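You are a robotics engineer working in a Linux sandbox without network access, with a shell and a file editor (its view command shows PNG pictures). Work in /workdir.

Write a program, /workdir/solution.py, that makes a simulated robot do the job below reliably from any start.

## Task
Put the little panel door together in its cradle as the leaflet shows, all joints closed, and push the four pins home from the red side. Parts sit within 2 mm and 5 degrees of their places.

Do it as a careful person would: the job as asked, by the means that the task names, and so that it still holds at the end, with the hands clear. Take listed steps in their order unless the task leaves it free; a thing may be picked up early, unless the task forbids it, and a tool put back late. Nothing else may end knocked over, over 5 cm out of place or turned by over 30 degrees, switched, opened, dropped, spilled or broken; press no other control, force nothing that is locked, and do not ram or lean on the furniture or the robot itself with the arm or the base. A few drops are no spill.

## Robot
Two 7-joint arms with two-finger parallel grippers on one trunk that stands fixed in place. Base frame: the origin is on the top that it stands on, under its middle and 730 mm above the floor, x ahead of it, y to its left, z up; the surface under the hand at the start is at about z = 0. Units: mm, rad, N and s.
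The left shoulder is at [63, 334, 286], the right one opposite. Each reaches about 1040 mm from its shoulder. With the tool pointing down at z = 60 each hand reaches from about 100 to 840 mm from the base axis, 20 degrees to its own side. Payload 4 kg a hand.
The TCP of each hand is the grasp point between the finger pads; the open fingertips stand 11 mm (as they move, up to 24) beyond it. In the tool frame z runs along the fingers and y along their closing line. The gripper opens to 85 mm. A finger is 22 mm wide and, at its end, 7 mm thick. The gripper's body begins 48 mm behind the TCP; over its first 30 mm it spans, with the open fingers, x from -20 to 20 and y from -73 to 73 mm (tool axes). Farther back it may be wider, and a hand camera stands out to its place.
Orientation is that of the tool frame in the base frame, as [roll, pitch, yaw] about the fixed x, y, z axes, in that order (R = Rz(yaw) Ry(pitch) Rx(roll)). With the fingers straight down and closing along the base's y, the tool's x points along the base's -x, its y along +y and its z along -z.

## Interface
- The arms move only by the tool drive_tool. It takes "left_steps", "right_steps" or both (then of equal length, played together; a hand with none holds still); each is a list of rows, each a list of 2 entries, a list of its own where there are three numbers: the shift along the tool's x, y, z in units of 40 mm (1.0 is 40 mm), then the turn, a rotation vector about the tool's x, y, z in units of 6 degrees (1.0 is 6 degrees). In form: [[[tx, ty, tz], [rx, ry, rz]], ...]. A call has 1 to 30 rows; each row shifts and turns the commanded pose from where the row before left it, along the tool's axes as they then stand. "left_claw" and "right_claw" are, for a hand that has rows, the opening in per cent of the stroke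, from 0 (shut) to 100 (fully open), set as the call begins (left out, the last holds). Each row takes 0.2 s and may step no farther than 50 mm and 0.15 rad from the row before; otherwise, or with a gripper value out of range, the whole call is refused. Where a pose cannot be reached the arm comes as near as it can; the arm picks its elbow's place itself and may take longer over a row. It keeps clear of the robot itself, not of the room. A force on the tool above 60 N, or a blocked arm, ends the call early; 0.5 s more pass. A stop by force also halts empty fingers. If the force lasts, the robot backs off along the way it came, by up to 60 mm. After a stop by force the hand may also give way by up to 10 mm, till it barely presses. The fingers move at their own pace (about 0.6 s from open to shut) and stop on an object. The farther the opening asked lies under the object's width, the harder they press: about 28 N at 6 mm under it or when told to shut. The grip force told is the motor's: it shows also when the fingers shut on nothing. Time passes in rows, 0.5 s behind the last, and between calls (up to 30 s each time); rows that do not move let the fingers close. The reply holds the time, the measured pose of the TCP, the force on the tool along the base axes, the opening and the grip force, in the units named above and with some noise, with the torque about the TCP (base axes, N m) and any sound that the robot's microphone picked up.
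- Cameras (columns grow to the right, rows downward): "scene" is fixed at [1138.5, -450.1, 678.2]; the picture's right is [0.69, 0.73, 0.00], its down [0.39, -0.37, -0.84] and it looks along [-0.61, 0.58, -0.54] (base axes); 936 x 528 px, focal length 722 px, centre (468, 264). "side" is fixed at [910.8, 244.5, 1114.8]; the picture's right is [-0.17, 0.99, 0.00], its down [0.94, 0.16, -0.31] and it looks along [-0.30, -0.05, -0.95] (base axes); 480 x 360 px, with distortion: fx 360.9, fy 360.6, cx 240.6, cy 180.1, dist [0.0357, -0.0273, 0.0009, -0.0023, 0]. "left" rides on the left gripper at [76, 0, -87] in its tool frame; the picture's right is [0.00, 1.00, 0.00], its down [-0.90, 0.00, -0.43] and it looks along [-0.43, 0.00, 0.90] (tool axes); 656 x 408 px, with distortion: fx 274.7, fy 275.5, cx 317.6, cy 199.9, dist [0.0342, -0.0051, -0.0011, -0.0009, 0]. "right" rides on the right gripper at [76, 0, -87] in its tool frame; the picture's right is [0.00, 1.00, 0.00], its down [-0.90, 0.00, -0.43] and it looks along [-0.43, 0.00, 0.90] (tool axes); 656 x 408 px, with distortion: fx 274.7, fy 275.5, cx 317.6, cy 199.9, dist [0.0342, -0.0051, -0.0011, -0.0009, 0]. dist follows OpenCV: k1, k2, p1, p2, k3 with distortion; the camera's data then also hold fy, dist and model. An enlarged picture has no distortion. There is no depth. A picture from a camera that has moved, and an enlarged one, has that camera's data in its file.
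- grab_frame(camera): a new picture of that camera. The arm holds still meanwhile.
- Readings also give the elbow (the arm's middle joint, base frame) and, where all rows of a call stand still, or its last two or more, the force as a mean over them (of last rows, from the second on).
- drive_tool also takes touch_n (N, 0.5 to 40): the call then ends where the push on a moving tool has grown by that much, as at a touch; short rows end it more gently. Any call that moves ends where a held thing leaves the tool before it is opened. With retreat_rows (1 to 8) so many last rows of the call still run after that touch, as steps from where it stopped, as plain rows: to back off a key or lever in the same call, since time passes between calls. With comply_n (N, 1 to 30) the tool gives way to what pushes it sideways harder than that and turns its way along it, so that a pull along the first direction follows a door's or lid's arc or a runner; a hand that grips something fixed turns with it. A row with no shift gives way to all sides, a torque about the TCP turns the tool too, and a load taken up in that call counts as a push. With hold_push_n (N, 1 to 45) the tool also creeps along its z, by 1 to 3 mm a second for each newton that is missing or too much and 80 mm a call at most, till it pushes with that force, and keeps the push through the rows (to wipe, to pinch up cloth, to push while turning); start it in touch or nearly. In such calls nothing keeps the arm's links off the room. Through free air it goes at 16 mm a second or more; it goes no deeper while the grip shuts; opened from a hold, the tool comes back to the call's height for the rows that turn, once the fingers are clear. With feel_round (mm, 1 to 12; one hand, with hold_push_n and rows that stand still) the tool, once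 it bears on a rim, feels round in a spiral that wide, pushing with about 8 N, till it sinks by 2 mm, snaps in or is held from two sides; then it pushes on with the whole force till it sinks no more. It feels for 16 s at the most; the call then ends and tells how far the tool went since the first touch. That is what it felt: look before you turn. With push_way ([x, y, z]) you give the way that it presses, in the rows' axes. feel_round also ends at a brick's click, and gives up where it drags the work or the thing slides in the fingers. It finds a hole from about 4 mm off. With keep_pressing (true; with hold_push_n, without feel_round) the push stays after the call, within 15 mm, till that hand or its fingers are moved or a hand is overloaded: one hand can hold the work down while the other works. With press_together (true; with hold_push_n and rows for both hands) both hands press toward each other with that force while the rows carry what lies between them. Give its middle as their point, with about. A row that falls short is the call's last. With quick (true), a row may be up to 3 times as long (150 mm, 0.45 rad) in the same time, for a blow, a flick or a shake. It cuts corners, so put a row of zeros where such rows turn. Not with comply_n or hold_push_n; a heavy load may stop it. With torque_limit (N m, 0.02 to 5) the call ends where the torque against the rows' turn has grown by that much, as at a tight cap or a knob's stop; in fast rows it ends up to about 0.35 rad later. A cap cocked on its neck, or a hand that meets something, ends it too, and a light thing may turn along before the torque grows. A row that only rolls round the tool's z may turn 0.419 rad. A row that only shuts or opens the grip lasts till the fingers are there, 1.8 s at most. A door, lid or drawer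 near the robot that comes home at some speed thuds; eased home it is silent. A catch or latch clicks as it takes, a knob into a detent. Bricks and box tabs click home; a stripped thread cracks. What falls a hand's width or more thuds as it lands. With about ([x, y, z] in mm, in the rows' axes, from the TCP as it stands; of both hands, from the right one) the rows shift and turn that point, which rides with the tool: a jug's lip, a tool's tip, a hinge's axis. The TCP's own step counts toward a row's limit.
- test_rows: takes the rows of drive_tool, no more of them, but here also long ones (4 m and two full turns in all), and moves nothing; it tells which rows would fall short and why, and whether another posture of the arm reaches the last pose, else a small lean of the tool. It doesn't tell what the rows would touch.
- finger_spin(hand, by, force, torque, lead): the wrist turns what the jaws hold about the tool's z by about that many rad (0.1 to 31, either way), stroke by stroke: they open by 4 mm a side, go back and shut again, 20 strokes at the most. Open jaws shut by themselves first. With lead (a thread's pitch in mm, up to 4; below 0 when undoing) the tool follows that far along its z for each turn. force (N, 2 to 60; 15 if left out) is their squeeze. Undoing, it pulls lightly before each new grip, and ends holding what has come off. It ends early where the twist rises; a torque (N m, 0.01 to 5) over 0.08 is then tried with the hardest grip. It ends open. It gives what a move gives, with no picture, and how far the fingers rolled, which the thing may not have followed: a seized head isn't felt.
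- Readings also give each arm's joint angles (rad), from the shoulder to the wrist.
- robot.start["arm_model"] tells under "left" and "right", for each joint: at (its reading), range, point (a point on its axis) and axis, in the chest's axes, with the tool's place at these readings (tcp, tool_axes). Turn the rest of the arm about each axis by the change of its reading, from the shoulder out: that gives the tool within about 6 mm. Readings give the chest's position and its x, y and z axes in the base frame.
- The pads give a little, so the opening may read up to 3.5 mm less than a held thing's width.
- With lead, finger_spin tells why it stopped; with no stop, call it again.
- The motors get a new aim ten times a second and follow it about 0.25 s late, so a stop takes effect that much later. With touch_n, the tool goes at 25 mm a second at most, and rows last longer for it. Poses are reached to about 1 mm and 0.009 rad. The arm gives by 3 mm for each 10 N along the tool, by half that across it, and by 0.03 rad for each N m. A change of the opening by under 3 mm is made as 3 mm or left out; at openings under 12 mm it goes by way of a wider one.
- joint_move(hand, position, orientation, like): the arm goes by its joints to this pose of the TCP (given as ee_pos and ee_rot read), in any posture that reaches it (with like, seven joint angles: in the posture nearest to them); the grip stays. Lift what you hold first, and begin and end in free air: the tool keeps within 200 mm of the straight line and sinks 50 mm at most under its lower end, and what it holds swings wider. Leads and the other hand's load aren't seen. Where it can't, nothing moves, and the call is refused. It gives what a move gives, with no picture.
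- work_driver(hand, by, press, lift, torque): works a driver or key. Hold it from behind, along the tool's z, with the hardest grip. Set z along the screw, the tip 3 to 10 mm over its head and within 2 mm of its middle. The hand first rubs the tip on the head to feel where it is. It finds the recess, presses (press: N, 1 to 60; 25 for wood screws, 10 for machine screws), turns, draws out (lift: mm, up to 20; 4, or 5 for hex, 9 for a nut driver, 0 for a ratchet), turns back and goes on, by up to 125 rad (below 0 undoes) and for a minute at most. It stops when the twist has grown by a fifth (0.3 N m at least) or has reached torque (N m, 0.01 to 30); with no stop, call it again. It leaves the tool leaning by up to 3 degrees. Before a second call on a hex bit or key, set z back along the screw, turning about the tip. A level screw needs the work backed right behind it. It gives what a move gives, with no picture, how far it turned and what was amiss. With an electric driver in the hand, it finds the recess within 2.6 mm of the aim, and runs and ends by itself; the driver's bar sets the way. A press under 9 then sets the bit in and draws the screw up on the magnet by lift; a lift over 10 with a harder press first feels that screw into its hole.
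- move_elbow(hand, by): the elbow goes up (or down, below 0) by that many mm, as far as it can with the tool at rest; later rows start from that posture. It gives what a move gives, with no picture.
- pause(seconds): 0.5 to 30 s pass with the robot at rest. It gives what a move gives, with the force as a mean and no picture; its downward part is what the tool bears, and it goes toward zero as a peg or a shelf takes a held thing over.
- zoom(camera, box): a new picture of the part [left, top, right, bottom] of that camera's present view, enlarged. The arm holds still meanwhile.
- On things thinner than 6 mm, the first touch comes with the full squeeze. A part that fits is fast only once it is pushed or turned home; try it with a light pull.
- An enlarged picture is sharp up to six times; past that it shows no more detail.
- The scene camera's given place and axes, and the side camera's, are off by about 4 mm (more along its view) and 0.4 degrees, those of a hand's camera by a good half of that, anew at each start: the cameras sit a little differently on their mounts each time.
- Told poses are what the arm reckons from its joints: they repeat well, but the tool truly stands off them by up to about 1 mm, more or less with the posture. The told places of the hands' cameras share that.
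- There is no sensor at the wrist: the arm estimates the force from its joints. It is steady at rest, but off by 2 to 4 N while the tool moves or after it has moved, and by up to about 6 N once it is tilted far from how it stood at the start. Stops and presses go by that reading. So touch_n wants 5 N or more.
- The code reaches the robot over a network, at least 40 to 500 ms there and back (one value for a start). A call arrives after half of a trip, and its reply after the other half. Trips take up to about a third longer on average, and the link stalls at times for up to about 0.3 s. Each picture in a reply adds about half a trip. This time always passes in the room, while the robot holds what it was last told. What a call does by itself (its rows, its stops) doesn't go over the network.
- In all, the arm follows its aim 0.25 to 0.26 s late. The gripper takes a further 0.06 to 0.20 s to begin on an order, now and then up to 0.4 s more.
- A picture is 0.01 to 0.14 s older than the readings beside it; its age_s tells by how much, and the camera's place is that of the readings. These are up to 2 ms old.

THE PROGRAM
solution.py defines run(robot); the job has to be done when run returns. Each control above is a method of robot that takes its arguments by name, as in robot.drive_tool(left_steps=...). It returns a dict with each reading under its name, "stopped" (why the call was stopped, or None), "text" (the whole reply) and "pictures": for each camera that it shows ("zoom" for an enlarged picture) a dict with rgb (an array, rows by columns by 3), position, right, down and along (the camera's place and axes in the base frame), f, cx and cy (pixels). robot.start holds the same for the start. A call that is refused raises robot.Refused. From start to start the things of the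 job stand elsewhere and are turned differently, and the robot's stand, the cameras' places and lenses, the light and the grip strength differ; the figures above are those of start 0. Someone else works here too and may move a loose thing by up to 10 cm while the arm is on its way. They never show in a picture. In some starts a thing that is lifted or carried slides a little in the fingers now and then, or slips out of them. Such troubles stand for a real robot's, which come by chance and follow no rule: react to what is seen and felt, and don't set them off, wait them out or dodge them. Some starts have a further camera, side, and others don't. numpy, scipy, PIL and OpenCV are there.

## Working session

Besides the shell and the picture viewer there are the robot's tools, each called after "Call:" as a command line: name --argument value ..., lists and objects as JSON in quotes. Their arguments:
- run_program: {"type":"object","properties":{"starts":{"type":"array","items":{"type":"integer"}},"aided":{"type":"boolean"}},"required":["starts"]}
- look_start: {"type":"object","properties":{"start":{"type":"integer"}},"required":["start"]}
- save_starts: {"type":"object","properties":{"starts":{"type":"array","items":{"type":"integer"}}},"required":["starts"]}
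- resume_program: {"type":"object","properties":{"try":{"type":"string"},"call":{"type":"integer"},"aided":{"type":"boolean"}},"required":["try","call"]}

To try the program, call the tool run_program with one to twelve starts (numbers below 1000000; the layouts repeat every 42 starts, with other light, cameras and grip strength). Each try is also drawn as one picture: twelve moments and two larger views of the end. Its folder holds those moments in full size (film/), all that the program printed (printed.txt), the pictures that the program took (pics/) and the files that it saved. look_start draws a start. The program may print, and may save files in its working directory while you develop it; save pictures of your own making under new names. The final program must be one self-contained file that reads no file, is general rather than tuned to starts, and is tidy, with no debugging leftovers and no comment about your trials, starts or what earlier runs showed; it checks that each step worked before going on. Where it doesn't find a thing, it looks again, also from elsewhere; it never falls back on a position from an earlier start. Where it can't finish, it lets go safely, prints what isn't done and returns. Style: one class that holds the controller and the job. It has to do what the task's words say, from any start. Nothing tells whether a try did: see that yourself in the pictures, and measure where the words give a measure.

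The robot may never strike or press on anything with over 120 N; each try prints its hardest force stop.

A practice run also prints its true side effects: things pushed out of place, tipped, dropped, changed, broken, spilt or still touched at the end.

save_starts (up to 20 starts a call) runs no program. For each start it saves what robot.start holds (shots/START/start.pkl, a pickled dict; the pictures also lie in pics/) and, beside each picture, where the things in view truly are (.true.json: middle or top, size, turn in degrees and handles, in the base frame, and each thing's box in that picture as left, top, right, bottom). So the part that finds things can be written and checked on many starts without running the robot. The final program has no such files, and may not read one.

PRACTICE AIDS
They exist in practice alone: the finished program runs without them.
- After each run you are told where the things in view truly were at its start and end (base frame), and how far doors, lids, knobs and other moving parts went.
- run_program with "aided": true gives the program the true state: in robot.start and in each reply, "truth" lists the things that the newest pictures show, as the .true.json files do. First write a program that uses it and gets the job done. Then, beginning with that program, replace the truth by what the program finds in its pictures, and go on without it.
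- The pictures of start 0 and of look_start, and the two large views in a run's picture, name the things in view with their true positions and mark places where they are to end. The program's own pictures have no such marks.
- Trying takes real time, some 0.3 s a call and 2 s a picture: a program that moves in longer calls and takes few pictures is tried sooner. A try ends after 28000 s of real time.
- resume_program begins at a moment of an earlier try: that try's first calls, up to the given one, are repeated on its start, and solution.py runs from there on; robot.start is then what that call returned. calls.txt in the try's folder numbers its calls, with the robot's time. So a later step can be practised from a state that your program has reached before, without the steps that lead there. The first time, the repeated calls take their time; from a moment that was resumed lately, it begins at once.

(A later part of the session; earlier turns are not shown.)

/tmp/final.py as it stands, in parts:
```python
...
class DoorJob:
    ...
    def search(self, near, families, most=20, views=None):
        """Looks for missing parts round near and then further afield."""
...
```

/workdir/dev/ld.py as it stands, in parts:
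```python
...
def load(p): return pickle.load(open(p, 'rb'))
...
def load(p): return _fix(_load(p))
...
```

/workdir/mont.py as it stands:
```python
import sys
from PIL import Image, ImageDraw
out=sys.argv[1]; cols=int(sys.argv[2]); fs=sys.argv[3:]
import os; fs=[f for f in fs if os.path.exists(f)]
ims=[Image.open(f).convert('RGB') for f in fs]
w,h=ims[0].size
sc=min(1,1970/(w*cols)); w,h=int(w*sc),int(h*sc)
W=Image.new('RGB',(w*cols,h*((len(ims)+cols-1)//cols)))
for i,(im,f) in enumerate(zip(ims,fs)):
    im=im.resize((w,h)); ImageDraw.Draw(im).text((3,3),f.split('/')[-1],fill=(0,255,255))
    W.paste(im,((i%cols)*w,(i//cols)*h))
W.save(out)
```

```bash
cd /workdir; grep -n "    def " solution.py | sed -n '1,200p' | awk -F'def ' '{printf "%s%s; ", $1, $2}' | sed 's/  */ /g' | tail -c 5000; echo; n=$(grep -n "def take(self" solution.py | cut -d: -f1); sed -n "$((n-75)),$((n+75))p" solution.py
```

```text
375: fence(sign, top):; 408: lathe(*profile):; 494: once(view, *args):; 807: pixel(points):; 811: facing(normals, points):; 1078: reddest(points, most, radius):; 1325: __init__(self, robot):; 1343: tool(self, hand):; 1347: joints(self, hand):; 1350: opening(self, hand):; 1353: note(self, reading):; 1363: drive(self, hand, poses, opening=None, start=None, **options):; 1375: move(self, hand, T, speed=30.0, **options):; 1383: set_opening(self, hand, opening):; 1386: obstacles(self, hand, *leave_out):; 1391: traffic(self, hand):; 1398: load_boxes(self, hand):; 1404: reach(self, hand, stations, fixed, near=None, least_gap=ROOMY.arm):; 1420: off_table(self, points):; 1426: route(self, hand, goal):; 1431: gaps(q, sag):; 1438: free(a, b, margin, sag):; 1446: raised(q):; 1454: lowered(share, rise):; 1458: lengths_of(nodes):; 1488: swing(self, hand, goal):; 1506: travel(self, hand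, T, q):; 1511: travel_to_any(self, hand, poses, penalty=0.0):; 1520: park(self, hand):; 1527: zoom(self, camera, T, centre, radius):; 1535: shoot(self, hand, centre, radius):; 1545: face(self, hand, centre, distance, toward):; 1558: look(self, hand, centre, radius, distance, toward=Z):; 1561: looks_round(self, hand, centre, radius, distance, lean, headings):; 1566: screens(self, *leave_out):; 1569: nearer_hand(self, point):; 1572: use(self, hand):; 1578: find_landmarks(self):; 1595: align_camera(self, hand, mark):; 1616: inspect(self, hand, part, views):; 1634: missing(self):; 1639: nearest_board(self, T):; 1642: in_hand(self, part):; 1645: forget(self, part):; 1648: follow(self, board, views):; 1660: update(self, hand, views, centre, families):; 1685: search(self, near, families, most=20, views=None):; 1705: fence_in(self, leaflet):; 1714: survey(self):; 1733: find_door(self, hand):; 1747: placed_parts(self):; 1750: loose_parts(self):; 1753: stop_at(self, place):; 1759: blockers(self, place):; 1766: access(self, hand, part, stop, other=None, crowd=NO_BOXES):; 1808: blindness(self, hand, stop, tools):; 1819: leg(self, part, take, put):; 1827: stop_of(self, part):; 1845: takes(self, part):; 1850: count_grasps(self, part):; 1853: rests(self, part, tipped=False, others=0):; 1876: meetings(self, part):; 1882: detours(self, part, takes, puts, stops):; 1897: present_hold(self, hand):; 1904: plan(self, places):; 1906: cost(legs):; 1910: stops_for(part):; 1930: plan_aside(self, part, takes):; 1939: overview(self, centre, radius):; 1946: register(self, view, parts):; 1960: measure(self, hand, part, views, freedoms):; 1979: check_load(self, hand):; 1989: sight(self, hand, part, place, freedoms):; 2008: depth_in(self, hand, place):; 2019: slides(self, hand, *sizes):; 2023: nearest_as(self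, part, T):; 2029: offsets(self, part, place):; 2038: misfit(self, part, place, short=0.0):; 2045: settle(self, hand, T):; 2052: advance(self, hand, T, pace, force):; 2062: roomy_opening(self, hand, part, T, width):; 2069: holding(self, hand):; 2073: gripping(self, hand):; 2077: release(self, hand):; 2084: look_again(self, hand, part, enough):; 2097: take(self, leg):; 2133: tool_for(self, hand, T):; 2137: set_down(self, leg):; 2157: put_down(self, hand):; 2169: easiest(self, runs, tolls, fixed, opening, least):; 2176: ways_to_drag(self, part):; 2202: drag(self, part):; 2229: backstops(self, panel, end):; 2249: plan_scoop(self, panel):; 2264: scoop(self, panel, plan):; 2289: line_up(self, hand, place, short, offset=0 * X):; 2294: check_hold(self, hand, place):; 2309: push_home(self, hand, place, offset):; 2322: wiggle(self, hand):; 2330: backing(self, hand, place):; 2352: strokes(self, hand, place, offset, deep, force):; 2364: push_pin(self, hand, place, offset):; 2373: viewpoints(self, hand, place):; 2382: seated(self, hands, place, part, limits):; 2399: press(self, part, place):; 2423: secure(self, hand, place, part):; 2445: review(self, place):; 2456: insert(self, leg):; 2488: withdraw(self, hand, place, clear):; 2497: carry_out(self, leg):; 2508: recover(self, leg):; 2526: fill(self, step):; 2537: make_room(self, places):; 2574: assemble(self):; 2582: finish(self):; 2590: run(self):; 

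    def nearest_as(self, part, T):
        """The pose that stands for T by the part's symmetry and is nearest to the part's own."""
        if part.kind == "pin":
            return pose(turn(np.cross(part.T[:3, 2], T[:3, 2])) @ part.T[:3, :3], T[:3, 3])
        return min((T @ same for same in part.shape.same), key=lambda option: apart(option, part.T)[1])

    def offsets(self, part, place):
        """How far the part's ends stand proud of their places, and how far they lie aside of its way in."""
        stop = self.stop_at(place)
        size = np.abs(part.shape.corners).max(0)
        ends = np.array([-1, 1])[:, None] * size * (size == size.max())
        off = apply(part.T, ends) - apply(self.nearest_as(part, stop.T), ends)
        proud = off @ unit(stop.out)
        return proud, np.linalg.norm(off - proud[:, None] * unit(stop.out), axis=1)

    def misfit(self, part, place, short=0.0):
        """How far the part's ends lie, at the most, from where they belong that far short of its place."""
        proud, aside = self.offsets(part, place)
        return max(np.abs(proud - short).max(), 0.5 * (aside.max() - 1.5))

    # ------------------------------------------------------------ taking and leaving

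    def settle(self, hand, T):
        """Takes out what the joints' friction has left of a move to T."""
        for _ in range(3):
            distance, angle = apart(self.tool(hand), T)
            if distance > 0.35 or angle > 0.003:
                self.move(hand, between(self.tool(hand), T, 0.8 if distance < 1.5 else 1), 10)

    def advance(self, hand, T, pace, force):
        """Goes toward T at pace mm a row till the push has grown by force, and eases off; returns the distance left."""
        distance, angle = apart(self.tool(hand), T)
        rows = int(np.ceil(max(distance / pace, angle / 0.05, 1)))
        finished = self.drive(hand, between(self.tool(hand), T, np.arange(1, rows + 1) / rows), touch_n=force)
        left = apart(self.tool(hand), T)[0]
        if finished and left > 2:
            self.drive(hand, between(T, self.tool(hand), [0.3, 0.6, 0.9]), start=T)
        return left

    def roomy_opening(self, hand, part, T, width):
        """The widest opening at which the hand can come to T or leave it."""
        fixed, way = self.obstacles(hand, part), T @ pose(p=-np.arange(0, 70, 15)[:, None] * Z)
        openings = width + np.arange(7, 24, 2)
        gaps = np.array([clearance(placed(way, hand_boxes(opening)), fixed).min() for opening in openings])
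        return openings[gaps >= min(gaps[0] - 0.3, 3)].max()

    def holding(self, hand):
        """Whether the part is still between the fingers."""
        return bool(self.held[hand]) and self.opening(hand) > 0.4 * self.held[hand].width

    def gripping(self, hand):
        """Whether the part is held by the faces that were meant."""
        return bool(self.held[hand]) and abs(self.opening(hand) - self.held[hand].width) < 3.5

    def release(self, hand):
        """Opens the hand and draws it back along its axis."""
        hold, self.held[hand] = self.held[hand], None
        width = max(hold.width, self.opening(hand))
        self.set_opening(hand, self.roomy_opening(hand, hold.part, self.tool(hand), width))
        self.move(hand, self.tool(hand) @ pose(p=-BACK * Z), 20)

    def look_again(self, hand, part, enough):
        """Measures the part from the open hand behind it; tells whether it still lies about where it did."""
        views, screens = [self.shoot(hand, part.T[:3, 3], part.shape.radius + 25)], self.screens(part)
        angle = min(1 / DEG / part.shape.radius, 3)
        share = refit([part], views, screens, [freedom((s, s, 0.7), (angle, angle, s * angle)) for s in (2, 5)], 0.65)
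        if turned_round(part, views, screens):
            return False
        if share > max(enough - 0.09 * self.doubts, 0.35):
            return True
        self.doubts += 1
        self.forget(part)
        return False

    def take(self, leg):
        """Grasps the part and lifts it clear; tells whether it is in the hand."""
        hand, part, giver = leg.hand, leg.part, other_hand(leg.hand)
        if not leg.take.aloft:
            self.use(hand)
        if not self.travel(hand, leg.take.tool @ pose(p=-BACK * Z), leg.take.q):
            return False
        self.set_opening(hand, leg.width + 45)
        grasp = inverse(self.nearest_as(part, leg.take.T)) @ leg.take.tool
        if not self.look_again(hand, part, 0.58):
            return False
        self.set_opening(hand, self.roomy_opening(hand, part, part.T @ grasp, leg.width))
        self.advance(hand, part.T @ grasp @ pose(p=-45 * Z), 5, 12)
        if not self.look_again(hand, part, 0.42):
            self.move(hand, self.tool(hand) @ pose(p=(45 - BACK) * Z), 20)
            return False
        seen, T = part.T, part.T @ grasp
        self.settle(hand, T @ pose(p=-45 * Z))
        if self.advance(hand, T, 4, 10) < 4:
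            self.set_opening(hand, 0)
        in_tool = inverse(self.tool(hand)) @ seen
        in_tool[1, 3] = (inverse(T) @ seen)[1, 3]
        self.held[hand] = Record(part=part, in_tool=in_tool, width=leg.width)
        if not self.gripping(hand):
            missed = not self.holding(hand)
            self.release(hand)
            if missed:
                self.forget(part)
            return False
        if leg.take.aloft:
            self.release(giver)
            self.park(giver)
        part.stuck_in, self.doubts = None, 0
        self.move(hand, shifted(self.tool(hand), leg.take.out), 12)
        return self.gripping(hand)

    def tool_for(self, hand, T):
        """The tool's pose that holds its part at T."""
        return self.nearest_as(self.held[hand].part, T) @ inverse(self.held[hand].in_tool)

    def set_down(self, leg):
        """Lays the part on a board, or a panel in its stand, feeling for the seat; tells whether it is there."""
        hand, part, board = leg.hand, leg.part, self.nearest_board(leg.put.T)
        on_board = inverse(board.T) @ leg.put.T
        self.check_load(hand)
        rest = board.T @ on_board
        for aside in (0, 1.5, -1.5) if part.kind == "panel" else (0,):
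            T = self.tool_for(hand, rest @ pose(p=aside * Y))
            self.move(hand, shifted(T, 45 * Z))
            self.settle(hand, shifted(T, 45 * Z))
            if self.advance(hand, shifted(T, 6 * Z), 3, 8) < 3:
                self.advance(hand, shifted(T, -4 * Z), 1, 6)
                break
        if not self.holding(hand):
            return False
        self.release(hand)
        part.T = shifted(leg.put.after @ inverse(leg.put.T) @ self.nearest_as(part, rest),
                         (part.T - rest)[:3, 3] * (1, 1, 0))
        return True

    def put_down(self, hand):
        """Frees the hand: lays its part on a board, or failing that lowers it onto what is under it."""
        if self.holding(hand) and not self.gripping(hand):
            self.move(hand, shifted(self.tool(hand), 45 * Z), 10)
            self.check_load(hand)
        for leg in self.plan_aside(self.held[hand].part, [self.present_hold(hand)]) if self.holding(hand) else ():
            if self.travel(hand, shifted(leg.put.tool, leg.put.out), leg.put.q) and self.set_down(leg):
                return
        if self.holding(hand):
            self.advance(hand, shifted(self.tool(hand), -self.tool(hand)[2, 3] * Z), 5, 6)
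        self.release(hand)

    def easiest(self, runs, tolls, fixed, opening, least):
        """The easiest run of tool poses that leaves the hand that much room: its hand, number, posture and cost."""
        free = np.nonzero(clearance(placed(runs, hand_boxes(opening)), fixed, 5).min(1) > least)[0]
        options = [Record(hand=hand, number=i, q=q, cost=cost + tolls[i]) for hand in HANDS if len(free)
```

```bash
cd /workdir; P=runs/041_start27134/pics; python3 mont.py /tmp/m.png 6 $P/{569,572,609,613,623,626,637,640,650,653,665,668,679,682,693,696,780,783,815,818,826,827,845,846}_zoom.png; for i in 569 572 609 613 623 626 637 640 650 653 665 668 679 682 693 696 780 783 815 818; do python3 -c "
import json;d=json.load(open('$P/${i}_zoom.json'));print($i,d['position'],d['along'])"; done
```

```text
569 [373.1, -42.4, 162.4] [-0.8111, -0.1479, -0.566]
572 [344.5, -46.4, 112.5] [-0.821, -0.1527, -0.5501]
609 [265.0, -178.2, 223.5] [-0.3643, -0.2279, -0.903]
613 [262.3, -175.1, 167.4] [-0.3653, -0.2413, -0.8991]
623 [185.9, -236.0, 236.3] [0.1234, 0.1376, -0.9828]
626 [173.8, -236.7, 184.0] [0.1005, 0.1229, -0.9873]
637 [261.2, -166.9, 223.2] [-0.3666, -0.2594, -0.8935]
640 [248.0, -159.9, 167.6] [-0.3445, -0.2678, -0.8998]
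650 [316.3, -99.6, 158.4] [-0.6294, -0.534, -0.5646]
653 [299.7, -114.2, 109.0] [-0.6623, -0.5019, -0.5563]
665 [257.3, -145.7, 218.0] [-0.2848, -0.2126, -0.9347]
668 [213.7, -153.3, 178.4] [-0.2469, -0.2699, -0.9307]
679 [268.5, -95.9, 192.0] [-0.4606, -0.4936, -0.7377]
682 [250.1, -104.2, 140.1] [-0.4775, -0.478, -0.7373]
693 [250.3, -356.7, 208.1] [-0.4452, 0.372, -0.8145]
696 [229.8, -337.5, 163.7] [-0.4077, 0.2817, -0.8685]
780 [214.7, -118.4, 224.3] [-0.2631, -0.3211, -0.9098]
783 [215.3, -119.3, 168.4] [-0.2716, -0.32, -0.9077]
815 [163.7, -131.5, 226.6] [0.2359, -0.3334, -0.9128]
818 [163.6, -126.9, 171.4] [0.2431, -0.3459, -0.9062]
```

View /tmp/m.png

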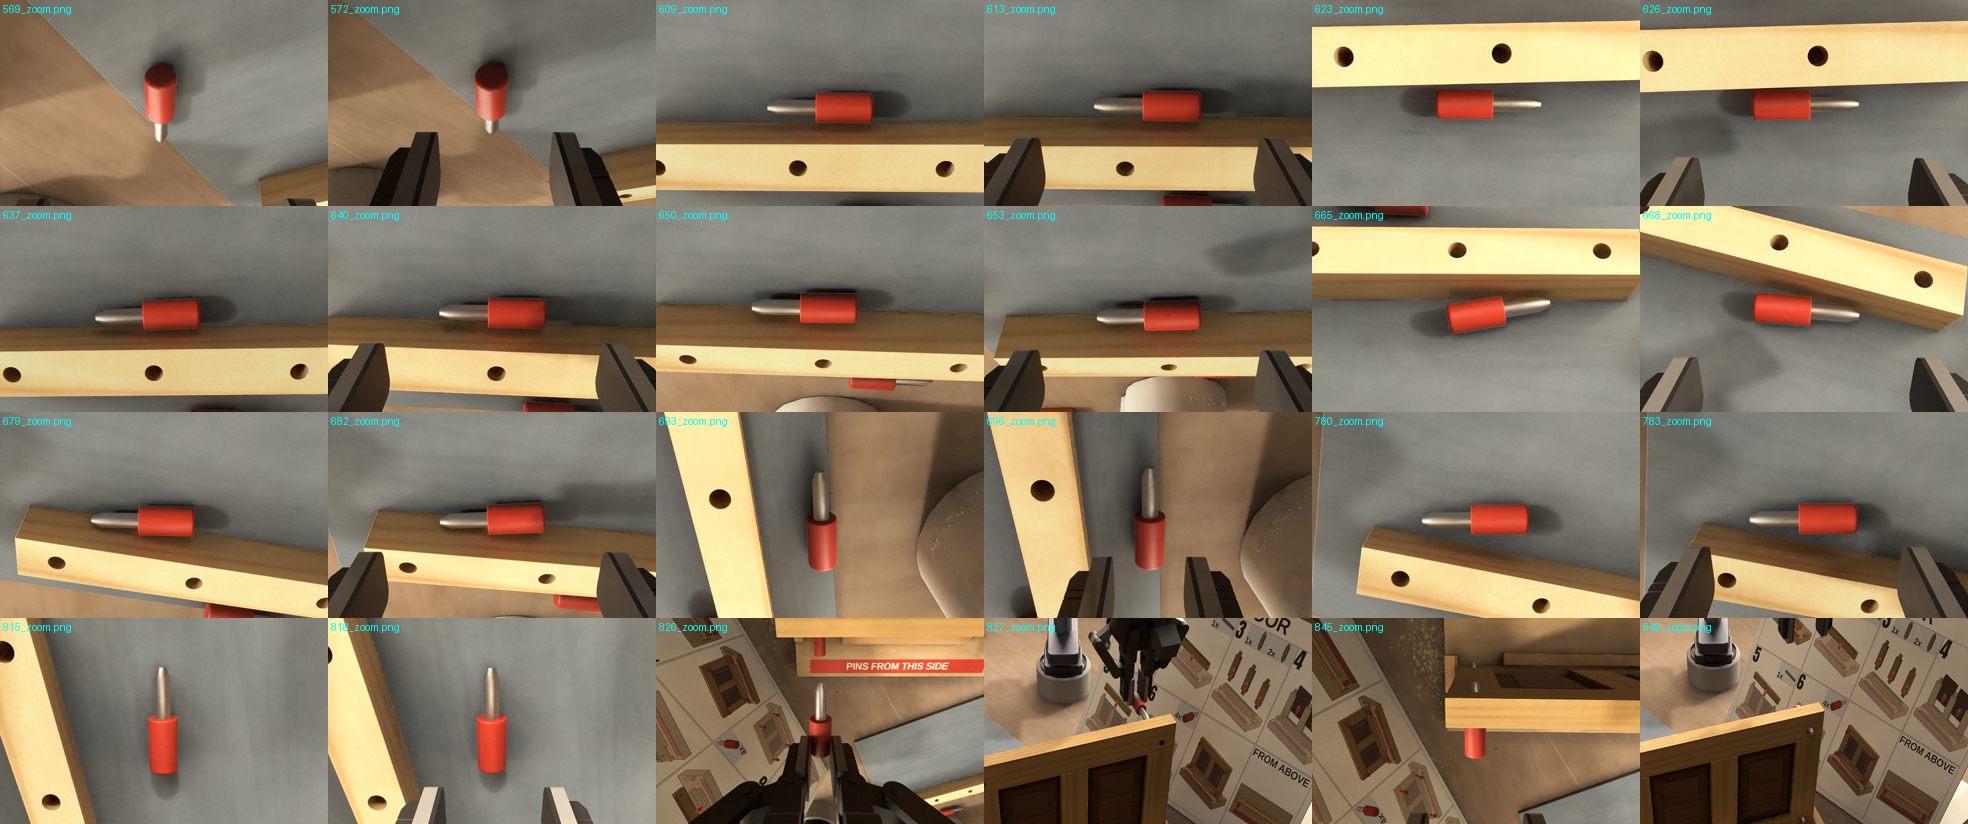

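```bash
cd /workdir; grep -n "log(" dev/*.py | grep -i "grip\|open\|width" | head; ls runs/038_start*/log.txt | head -3; grep -h -i "grasped\|gripped\|opening" runs/038_start28/log.txt | head -20
```

```text
dev/h_job.py:134:        log("    advance", finished, left, self.force(hand), self.opening(hand))
dev/h_job.py:199:        log("closed", step_to(T, self.tool(hand)), self.opening(hand), self.force(hand))
dev/h_job.py:373:        log("  scooped", self.opening(hand), self.reading["stopped"], in_tool[:3, 3])
dev/h_job.py:444:        log("  astride", astride, self.opening(helper), self.force(helper))
dev/h_job.py:618:                log("SLIPPED", part.kind, part.T[:3, 3], self.opening(hand))
dev/h_job.py:638:            log("PLAN", places[0].name, [(l.hand, l.put.place and l.put.place.name, np.array(l.terms), l.width, l.take.tool[:3, 2], l.put.tool[:3, 2]) for l in legs], self.margins.hand, self.reading["time"])
dev/old_g_job.py:109:        log("at grasp", arrived, step_to(T, self.tool(hand)), self.force(hand), opening)
dev/old_g_job.py:111:        log("closed", self.opening(hand), self.reading[hand + "_finger_force"], self.force(hand))
dev/old_g_job.py:114:        log("lifted", self.opening(hand), self.force(hand))
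dev/p1.py:24:                log('  ',place.name,*[x for p in legs for x in('|',p.hand[0],np.array(p.terms),'w%d'%p.width,tilt(p.take.tool),tilt(p.put.tool),'ALOFT'*p.put.aloft)],'%.0fs'%(time.time()-t0))
runs/038_start28/log.txt
runs/038_start29/log.txt
runs/038_start30/log.txt
13 POSTURE right 0.14 [0.4 0.0 0.0 1.5 0.0 1.6 2.4] [0.3 0.0 -0.1 1.5 0.0 1.6 2.4] time: 36.8 left_ee_pos: [400.0, 590.2, 420.3] left_ee_rot: [-3.14, -0.002, 3.14] left_ft_force: [-0.5, 0.1, 0.3] left_ft_torque: [-0.02, 0.0, 0.07] left_opening: 85.1 left_finger_force: 0.1 left_joint
29 POSTURE right 0.14 [-0.0 0.0 0.0 2.1 -0.7 0.7 0.9] [0.1 0.0 0.1 2.1 -0.7 0.7 0.9] time: 75.9 left_ee_pos: [400.0, 590.2, 420.3] left_ee_rot: [-3.14, -0.002, 3.14] left_ft_force: [-0.4, 0.3, 0.1] left_ft_torque: [-0.06, 0.02, 0.08] left_opening: 85.1 left_finger_force: 0.0 left_join
176 POSTURE left 0.42 [-0.1 0.0 0.0 2.1 0.2 0.8 1.4] [0.3 0.0 0.4 2.1 0.2 0.8 1.4] time: 435.1 left_ee_pos: [401.8, 405.4, 251.6] left_ee_rot: [-2.918, 0.162, -1.445] left_ft_force: [-0.4, -0.4, -0.4] left_ft_torque: [0.07, 0.11, -0.04] left_opening: 85.1 left_finger_force: 0.0 left
267 POSTURE left 0.15 [0.3 0.0 0.0 2.1 0.5 0.6 2.2] [0.4 0.0 0.2 2.1 0.5 0.6 2.2] time: 626.7 left_ee_pos: [480.6, 306.1, 265.6] left_ee_rot: [-3.11, 0.546, -2.796] left_ft_force: [0.0, 0.4, 0.8] left_ft_torque: [-0.06, 0.02, -0.24] left_opening: 59.2 left_finger_force: 0.2 left_jo
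614 POSTURE right 0.24 [1.2 0.8 0.1 0.7 0.4 1.0 0.2] [1.0 0.8 0.0 0.8 0.5 0.9 -0.0] time: 1295.2 left_ee_pos: [399.7, 590.2, 420.1] left_ee_rot: [-3.14, 0.0, -3.14] left_ft_force: [-0.4, -0.9, 0.0] left_ft_torque: [0.18, 0.04, -0.03] left_opening: 37.6 left_finger_force: 0.1 left_joi
777 POSTURE left 0.39 [-0.2 0.0 0.0 2.1 0.3 0.9 1.2] [0.2 0.0 0.4 2.1 0.3 0.9 1.2] time: 1729.0 left_ee_pos: [362.6, 459.3, 251.8] left_ee_rot: [-2.945, 0.174, -1.093] left_ft_force: [-0.9, -0.1, -0.3] left_ft_torque: [0.14, 0.05, 0.04] left_opening: 85.1 left_finger_force: 0.2 left
844 POSTURE left 0.13 [-0.1 0.3 0.3 0.2 -0.2 1.8 1.0] [-0.1 0.3 0.2 0.2 -0.1 1.8 0.9] time: 1896.8 left_ee_pos: [553.6, 411.4, 746.3] left_ee_rot: [-2.452, -0.44, -0.923] left_ft_force: [-0.8, -0.7, -0.6] left_ft_torque: [0.14, 0.03, -0.03] left_opening: 85.1 left_finger_force: 0.1 lef
880 POSTURE left 0.26 [-0.2 0.0 0.0 2.1 0.3 0.9 1.2] [0.1 0.0 0.3 2.1 0.3 0.9 1.2] time: 2016.8 left_ee_pos: [364.5, 459.4, 252.5] left_ee_rot: [-2.944, 0.174, -1.091] left_ft_force: [-0.3, 0.0, -1.7] left_ft_torque: [0.16, 0.05, -0.04] left_opening: 85.1 left_finger_force: 0.1 left
973 POSTURE left 0.22 [-0.0 0.0 0.3 0.7 -0.1 1.5 0.6] [0.2 0.0 0.5 0.7 -0.1 1.5 0.6] time: 2263.7 left_ee_pos: [505.5, 451.1, 735.0] left_ee_rot: [-2.643, -0.733, -0.459] left_ft_force: [-0.9, -1.0, -0.9] left_ft_torque: [0.29, -0.14, -0.03] left_opening: 85.1 left_finger_force: 0.0 l
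996 POSTURE left 0.24 [-0.2 0.0 0.0 2.1 0.3 0.9 1.2] [0.0 0.0 0.2 2.1 0.3 0.9 1.2] time: 2342.0 left_ee_pos: [364.1, 460.3, 251.7] left_ee_rot: [-2.944, 0.178, -1.095] left_ft_force: [-2.1, -2.2, -1.7] left_ft_torque: [0.38, -0.18, 0.09] left_opening: 85.1 left_finger_force: 0.0 lef
1097 POSTURE left 0.10 [0.7 -0.0 0.9 1.7 -0.2 0.5 -2.5] [0.6 0.0 0.8 1.7 -0.2 0.5 -2.5] time: 2565.0 left_ee_pos: [631.7, 414.0, 499.5] left_ee_rot: [2.663, 0.897, 2.636] left_ft_force: [-0.9, -1.8, -2.6] left_ft_torque: [0.24, -0.32, 0.0] left_opening: 85.1 left_finger_force: 0.1 left_j
1149 POSTURE left 0.42 [-0.2 0.0 0.0 2.1 0.3 0.9 1.2] [0.2 0.0 0.4 2.1 0.3 0.9 1.2] time: 2699.7 left_ee_pos: [364.7, 460.0, 252.1] left_ee_rot: [-2.939, 0.178, -1.089] left_ft_force: [-1.9, -1.9, -0.2] left_ft_torque: [0.46, 0.05, -0.03] left_opening: 85.1 left_finger_force: 0.1 lef
```

```bash
cd /workdir; grep -n -i "end to end\|endwise\|PIN_\|def pin_grasps\|def grasps" solution.py | head -20; n=$(grep -n "def .*grasp" solution.py | head -1 | cut -d: -f1); sed -n "$n,$((n+75))p" solution.py
```

```text
371:PIN_END, PIN_NECK, PIN_HEAD = 26.0, -2.0, 12 * Z
407:def pin_shape():
410:    head = lathe((PIN_NECK, 7.1), (PIN_NECK + 0.5, 7.55), (PIN_END - 1.2, 7.55), (PIN_END, 6.5))
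411:    shaft = lathe((-PIN_END, 1.9), (-19.5, 3.8), (PIN_NECK, 3.8))
412:    return shape([head, shaft], [RED, PLAIN], [box(7, 7, (PIN_NECK, PIN_END)), box(3.5, 3.5, (-PIN_END, PIN_NECK))],
430:PIN_HOLES = np.array([(-75, y, 35) for y in (-105, -35, 35, 105)])
434:    holes = [(circle(at, 3.8, Z, 8), Z) for at in PIN_HOLES]
449:          "centre rail": rail_shape(False), "panel": panel_shape(), "pin": pin_shape(),
1108:    head, across = apply(pin.T, PIN_HEAD), unit(np.cross(Z + 0.01 * X, pin.T[:3, 2]))
1131:    pins = [best_pin([T], views, boxes_of(known)) for T in board.T @ pose(p=PIN_HOLES - PIN_NECK * Z)]
1141:    poses = (pose(turns, heads[:, None]) @ pose(p=-PIN_HEAD)).reshape(-1, 4, 4)
1149:        near = np.linalg.norm(apply(poses, [PIN_HEAD])[:, 0] - apply(poses[scores.argmax()], PIN_HEAD), axis=1) < 14
1179:def grasps_on(closing, width, along, face, tips, enough, toll=0.0):
1230:    "pin": grasp_table("pin", grasps_on(Y, 15, Z, ((PIN_NECK, PIN_END), 3),
1240:        tip = PIN_END * Z - 11 * (angle > 0) * np.cross(way, Y) + 6 * (angle == 90) * way
1296:            *([slot(f"{name} {level} pin", "pin", (s * MORTISE_PITCH, -9 + PIN_NECK, z), frame(-Y, Z), -Y,
1814:        tip = apply(stop.T, (0, 0, -PIN_END if stop.place.kind == "pin" else -RAIL_END))
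def grasps_on(closing, width, along, face, tips, enough, toll=0.0):
    """Grasps that close along an axis on a pair of faces, as rows of (pose, width, cost).

    face and tips give the faces' extent and the fingertips' places, along and across; enough is the
    area of pad on the face that makes a full grip.
    """
    axes = np.array([along, np.cross(closing, along)])
    pad = np.array(list(product(np.arange(0.5, 38), np.arange(-10.5, 11))))
    low, high = np.array([span(face[0]), span(face[1])]).T
    for angle, tip in product(np.arange(24) * 15 * DEG, product(*tips)):
        c, s = np.cos(angle), np.sin(angle)
        touch = tip - pad @ np.array([(c, s), (-s, c)])
        touch = touch[((touch > low) & (touch < high)).all(1)]
        if len(touch) > 0.4 * enough:
            way = (c, s) @ axes
            cost = toll + 4 * max(1 - len(touch) / enough, 0) + abs(touch[:, 0].mean() - (low + high)[0] / 2) / 40
            for sign in (1, -1):
                yield pose(frame(way, sign * closing), tip @ axes - fingertip(width) * way), width, cost


def grasp_table(kind, *sets):
    """The grasps that leave the open hand clear of the part, without those that its symmetry repeats."""
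    form, rows, seen = SHAPES[kind], [], set()
    for G, width, cost in (row for rows_of_set in sets for row in rows_of_set):
        key = min(tuple(np.round(S @ G + 1e-3, 1).ravel() + 0.0) for S in form.same[::len(form.same) // 12 * 6 or 1])
        if key not in seen:
            seen.add(key)
            rows.append((G, width, cost))
    G, width, cost = map(np.array, zip(*rows))
    free = clearance(placed(G, HAND_BODY), form.boxes) > 3
    for each in np.unique(width):
        free[width == each] &= clearance(placed(G[width == each], finger_boxes(each + 7)), form.boxes) > 1.5
    return Record(G=G[free], width=width[free], cost=cost[free])


def rail_grasps(kind):
    places = (-45, -30, -15, 0, 15, 30, 45)
    return grasp_table(kind, grasps_on(X, 36, Z, (RAIL_BODY, 9), (places, (-6, -3, 0, 3, 6)), 270),
                       grasps_on(Y, 18, Z, (RAIL_BODY, 18), (places, (-12, -5, 5, 12)), 400),
                       *(grasps_on(X, 19.7, Z, ((s * 61, s * 80)[::s], 2.8),
                                   ((s * 64, s * 73), (-5, 0, 5)), 100, toll=7)
                         for s in (-1, 1)))


GRASPS = {
    "stile": grasp_table("stile", grasps_on(Y, 18, X, (135, 18), ((-60, -25, 0, 25, 60), (-8, -5, -2, 2, 5, 8)), 400),
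                         grasps_on(Y, 18, X, (135, 18), ((-115, -90, 90, 115), (-2, 2)), 400, toll=5),
                         grasps_on(Y, 18, X, (135, 18), ((-25, 0, 25), (-11, 11)), 250, toll=5),
                         grasps_on(Z, 36, X, (135, 9), ((-60, 0, 60), (-6, -2, 2, 6)), 300)),
    "end rail": rail_grasps("end rail"), "centre rail": rail_grasps("centre rail"),
    "panel": grasp_table("panel", grasps_on(Y, 13.8, X, (24.6, 43.6), ((-10, 0, 10), (-28, -18, 0, 18, 28)), 480)),
    "pin": grasp_table("pin", grasps_on(Y, 15, Z, ((PIN_NECK, PIN_END), 3),
                                        ((2, 6, 10, 14, 18), (-10, -5, -3, -1, 1, 3, 5, 10)), 120),
                       grasps_on(Z, 52, X, (2, 2), ((-5, 0, 5), (-5, 0, 5)), 16, toll=6))}


def presses():
    """The tool's poses, in a pin's frame, that set the shut fingers' tip, edge or side on the pin's head."""
    G, cost = [], []
    for angle, sign in product((0, 30, 45, 60, 75, 90), (1, -1)):
        way = turn(angle * DEG * Y) @ -Z
        tip = PIN_END * Z - 11 * (angle > 0) * np.cross(way, Y) + 6 * (angle == 90) * way
        G.append(pose(frame(way, sign * Y), tip - fingertip(0) * way))
        cost.append(float(angle == 90))
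    return Record(G=np.array(G), width=np.zeros(len(G)), cost=np.array(cost))


PRESSES = presses()
SCOOP_OPENING, PANEL_LENGTH = 50.0, 133.0
PANEL_ENDS = np.array([same @ pose(p=(0, -1.3, -PANEL_LENGTH / 2)) for same in SHAPES["panel"].same])


def scooping(path, slope, roll, bite):
    """The tool's poses that set a fingertip bite mm under a flat panel's end, tip the panel up and go down over it.

    path holds the end's poses as it is first pushed along, with z across the panel and y up. In the last pose
```

```bash
cd /workdir; for f in runs/03[3-8]_start*/log.txt; do grep -h "closed" $f | python3 -c "
import sys,re
out=[]
for l in sys.stdin:
    m=re.search(r'\]\)?\s+([\d.]+)\s+\[',l)
    if m and 40<float(m.group(1))<65: out.append(m.group(1))
if out: print('$f'.split('/')[1],*out)
"; done; grep -h closed runs/038_start28/log.txt | head -30
```

```text
033_start50 59.20 59.20 53.10
034_start52 52.10
034_start57 52.20
034_start60 51.90
034_start64 52.00
035_start57 52.20
036_start57 52.20
037_start69 51.90
037_start87 52.00
037_start91 51.90
037_start97 52.10 52.10 52.10
037_start98 52.00
038_start30 52.10
038_start31 52.00
038_start32 52.00
038_start33 52.00
038_start35 52.00
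038_start37 52.10 52.10
038_start39 52.10 52.10
119 closed [0.0 -0.0 0.2][-0.0 -0.0 -0.2] 18.00 [0.1 -0.3 -0.2]
162 closed [0.1 -0.7 -0.6][0.1 0.0 0.3] 36.00 [0.3 1.2 0.3]
198 closed [-0.3 -0.0 0.7][-0.2 0.0 -0.1] 36.00 [-1.1 1.8 -1.7]
242 closed [0.7 0.1 0.6][0.2 -0.0 -0.3] 36.00 [-0.1 0.1 2.0]
283 closed [0.1 0.1 -0.7][0.1 0.1 -0.1] 19.60 [-0.1 0.7 0.6]
329 closed [-0.1 -0.0 -0.9][-0.2 -0.1 0.0] 36.00 [1.4 -0.5 1.5]
370 closed [0.2 0.7 0.3][-0.2 0.4 -0.1] 14.00 [0.7 0.4 1.1]
402 closed [-0.6 -0.2 0.2][0.2 -0.3 -0.0] 14.00 [-0.7 -0.7 1.0]
434 closed [0.0 -0.4 -0.5][0.1 0.1 0.2] 18.00 [-0.8 -0.1 3.9]
468 closed [0.4 0.1 0.7][0.5 0.1 0.0] 14.80 [-0.6 0.2 0.0]
513 closed [0.4 -0.4 0.2][0.1 -0.6 0.1] 14.80 [0.2 0.0 -0.3]
541 closed [0.4 0.5 0.0][0.4 0.1 -0.1] 0.00 [-0.4 -0.2 1.3]
570 closed [-0.7 -0.6 -0.3][-0.0 -0.1 -0.2] 14.80 [0.1 1.0 0.7]
610 closed [-0.0 -0.4 -0.5][0.1 0.1 -0.2] 14.80 [1.4 -1.2 0.3]
641 closed [0.2 0.5 1.0][0.1 -0.2 0.0] 14.80 [0.6 -0.8 0.4]
789 closed [0.6 -0.0 1.5][0.2 -0.1 -0.1] 0.00 [2.3 0.0 1.4]
831 closed [-0.3 -0.2 1.3][-0.3 -0.2 0.0] 0.00 [1.2 -1.3 2.6]
913 closed [0.4 -1.0 -1.6][-0.2 -0.0 0.1] 0.00 [0.3 0.2 1.0]
960 closed [0.1 -1.0 -0.9][0.0 0.2 -0.1] 0.00 [-1.7 0.5 1.0]
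1008 closed [-0.7 -0.2 -0.6][-0.0 0.3 -0.2] 0.00 [-0.4 -1.0 0.6]
1058 closed [3.2 0.8 2.3][0.4 -0.7 0.0] 0.00 [2.1 -0.3 5.7]
1086 closed [0.8 -0.3 -0.5][-0.3 -0.2 -0.1] 0.00 [-0.1 -0.7 1.4]
1119 closed [1.3 1.1 2.3][0.1 -0.1 -0.3] 0.00 [1.1 -1.9 4.0]
```

```bash
cd /workdir; cat > /tmp/chk.py <<'E'
import numpy as np
R={
466927:((582,179,111),[(582,179,57,-69),(582,179,211,-69)],[(634,73,63),(551,293,205),(634,74,205),(551,292,63)],[(541,288,134,-70),(582,179,134,110),(623,70,134,111)],[(561,234,134,110),(603,125,134,-70)]),
868032:((567,235,152),[(567,235,57,-29),(567,235,211,-29)],[(675,188,205),(470,301,63),(676,189,63),(470,300,205)],[(670,179,134,151),(567,235,134,151),(464,291,134,-29)],[(516,263,134,152),(619,207,134,151)]),
235452:((544,364,180),[(544,364,57,0),(544,364,211,0)],[(427,376,63),(661,374,63),(661,374,205),(427,376,205)],[(427,365,134,-1),(544,364,134,-1),(661,363,134,179)],[(602,363,134,179),(485,364,134,179)]),
575178:((530,206,-4),[(530,206,57,-4),(531,206,211,-4)],[(413,204,205),(646,186,63),(646,187,205),(413,203,63)],[(414,215,134,-4),(530,206,134,-4),(647,198,134,176)],[(589,202,134,176),(471,210,134,176)]),
202607:((510,180,90),[(510,180,57,90),(510,180,211,90)],[(521,63,63),(521,297,63),(521,63,205),(521,296,205)],[(510,63,134,90),(510,180,134,90),(510,296,134,-90)],[(510,238,134,90),(509,121,134,-90)]),
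178081:((587,142,-10),[(587,142,57,-10),(586,142,211,170)],[(700,111,63),(470,151,63),(469,151,205),(700,111,205)],[(471,162,134,-10),(587,142,134,170),(702,122,134,170)],[(529,152,134,-10),(644,132,134,-10)]),
469973:((562,154,176),[(562,154,57,-4),(562,154,211,-4)],[(446,173,205),(680,157,205),(679,157,63),(446,174,63)],[(445,162,134,-4),(562,154,134,-4),(679,146,134,176)],[(504,158,134,-4),(620,150,134,176)]),
452785:((589,199,-180),[(589,199,57,0),(590,199,211,0)],[(707,210,205),(707,210,63),(473,210,63),(473,210,205)],[(707,199,134,180),(590,199,134,0),(473,199,134,0)],[(531,199,134,180),(648,199,134,0)]),
269123:((488,120,45),[(487,120,57,45),(487,120,211,45)],[(578,195,205),(578,195,63),(413,29,63),(413,29,205)],[(570,203,134,-134),(488,120,134,-135),(405,37,134,45)],[(447,79,134,-135),(529,162,134,45)]),
506606:((454,12,-73),[(454,11,57,-73),(455,12,211,107)],[(479,-103,205),(409,120,63),(409,120,205),(478,-103,63)],[(420,123,134,-73),(455,11,134,-73),(489,-100,134,107)],[(472,-44,134,107),(437,66,134,107)]),
}
for k,(c,st,pins,rails,pan) in R.items():
    a=np.radians(c[2]); M=np.array([[np.cos(a),np.sin(a)],[-np.sin(a),np.cos(a)]])
    f=lambda p:np.r_[M@(np.array(p[:2])-c[:2]),p[2]]
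    def err(ps,goals): return max(min(np.linalg.norm(f(p)-g) for g in goals) for p in ps)
    ang=max(abs((p[3]-c[2]+90)%180-90) for p in st+rails+pan)
    print(k,'stile %.1f rail %.1f panel %.1f pin %.1f  angle %d'%(err(st,[(0,0,57),(0,0,211)]),err(rails,[(x,0,134) for x in(-117,0,117)]),err(pan,[(x,0,134) for x in(-58.5,58.5)]),err(pins,[(x,-11,z) for x in(-117,117) for z in(63,205)]),ang))
E
python3 /tmp/chk.py; cmp solution.py bak/final_2000.py && cmp solution.py runs/041_start506606/solution.py && echo same; grep -n "open(\|pickle\|truth\|imwrite\|\.save" solution.py | head
python3 - <<'E'
import glob
from PIL import Image
fs=[f for f in sorted(glob.glob('/workdir/runs/041_start*/film/11_*.png'))]
W=Image.new('RGB',(4*480,3*271))
from PIL import ImageDraw
for i,f in enumerate(fs):
    im=Image.open(f).convert('RGB').resize((480,271)); ImageDraw.Draw(im).text((4,4),f.split('/')[3],fill='cyan'); W.paste(im,(i%4*480,i//4*271))
W.save('/tmp/ends.png')
E
```

```text
466927 stile 0.0 rail 1.0 panel 0.6 pin 1.1  angle 1
868032 stile 0.0 rail 1.1 panel 0.8 pin 1.8  angle 1
235452 stile 0.0 rail 1.0 panel 1.1 pin 1.0  angle 1
575178 stile 1.0 rail 1.1 panel 0.6 pin 0.9  angle 0
202607 stile 0.0 rail 1.0 panel 1.1 pin 1.0  angle 0
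178081 stile 1.0 rail 0.8 panel 0.6 pin 1.0  angle 0
469973 stile 0.0 rail 0.3 panel 0.4 pin 0.9  angle 0
452785 stile 1.0 rail 1.0 panel 0.5 pin 1.0  angle 0
269123 stile 1.0 rail 0.8 panel 0.7 pin 0.5  angle 1
506606 stile 1.0 rail 1.4 panel 1.9 pin 1.3  angle 0
same
```

View /tmp/ends.png

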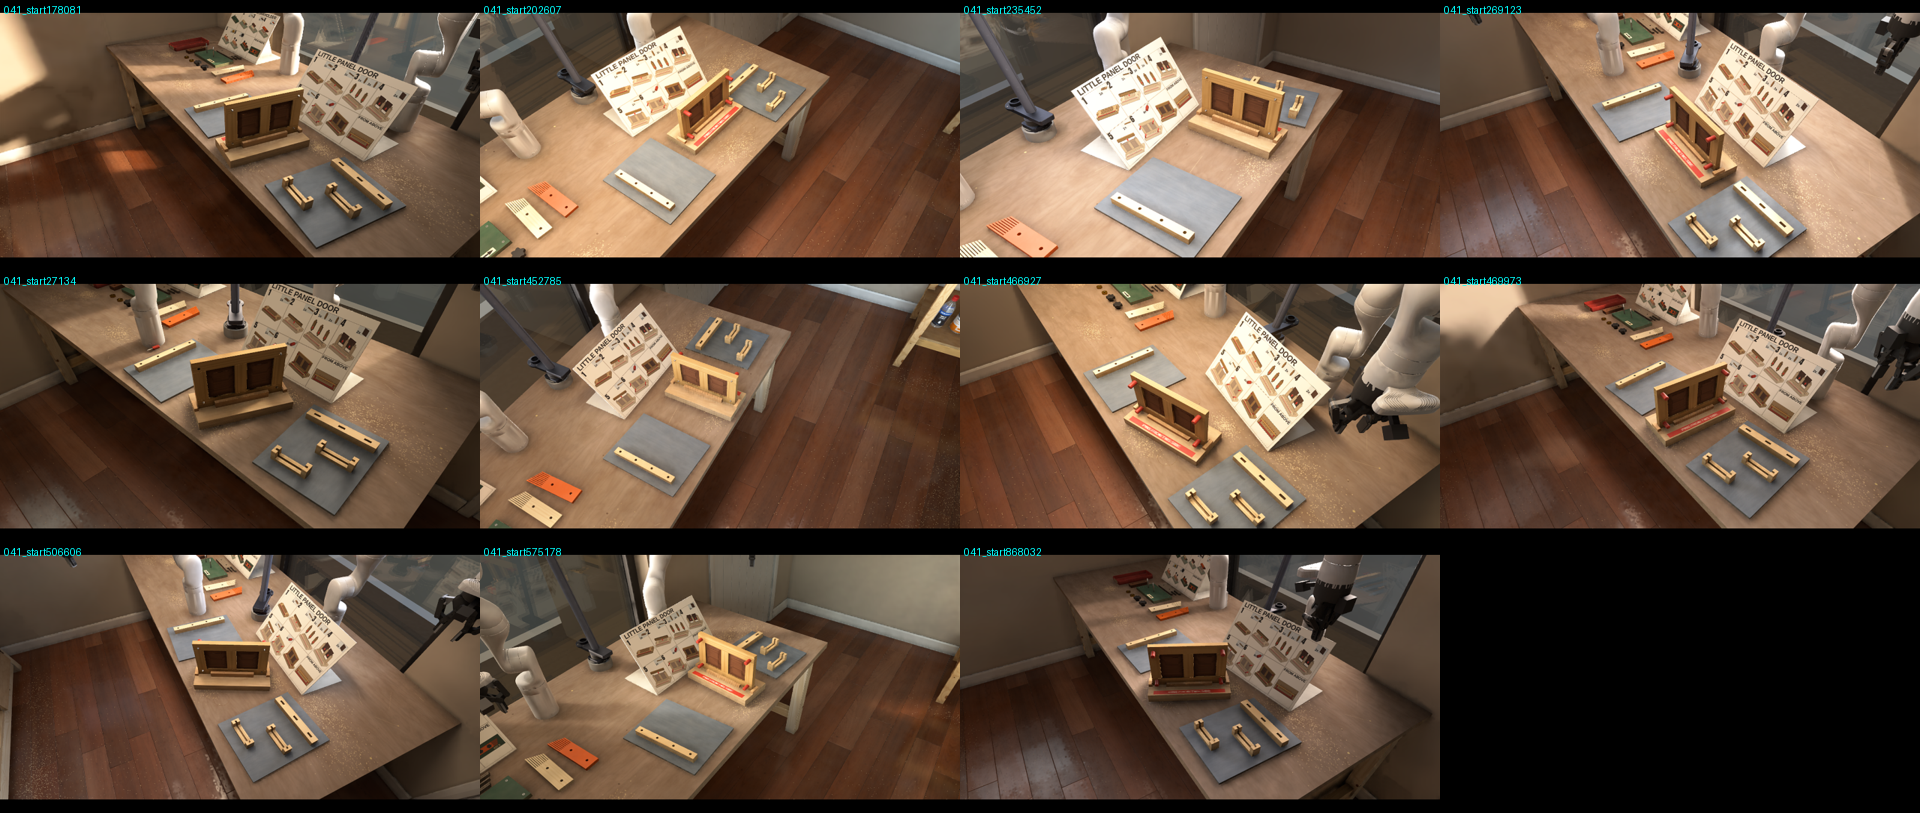

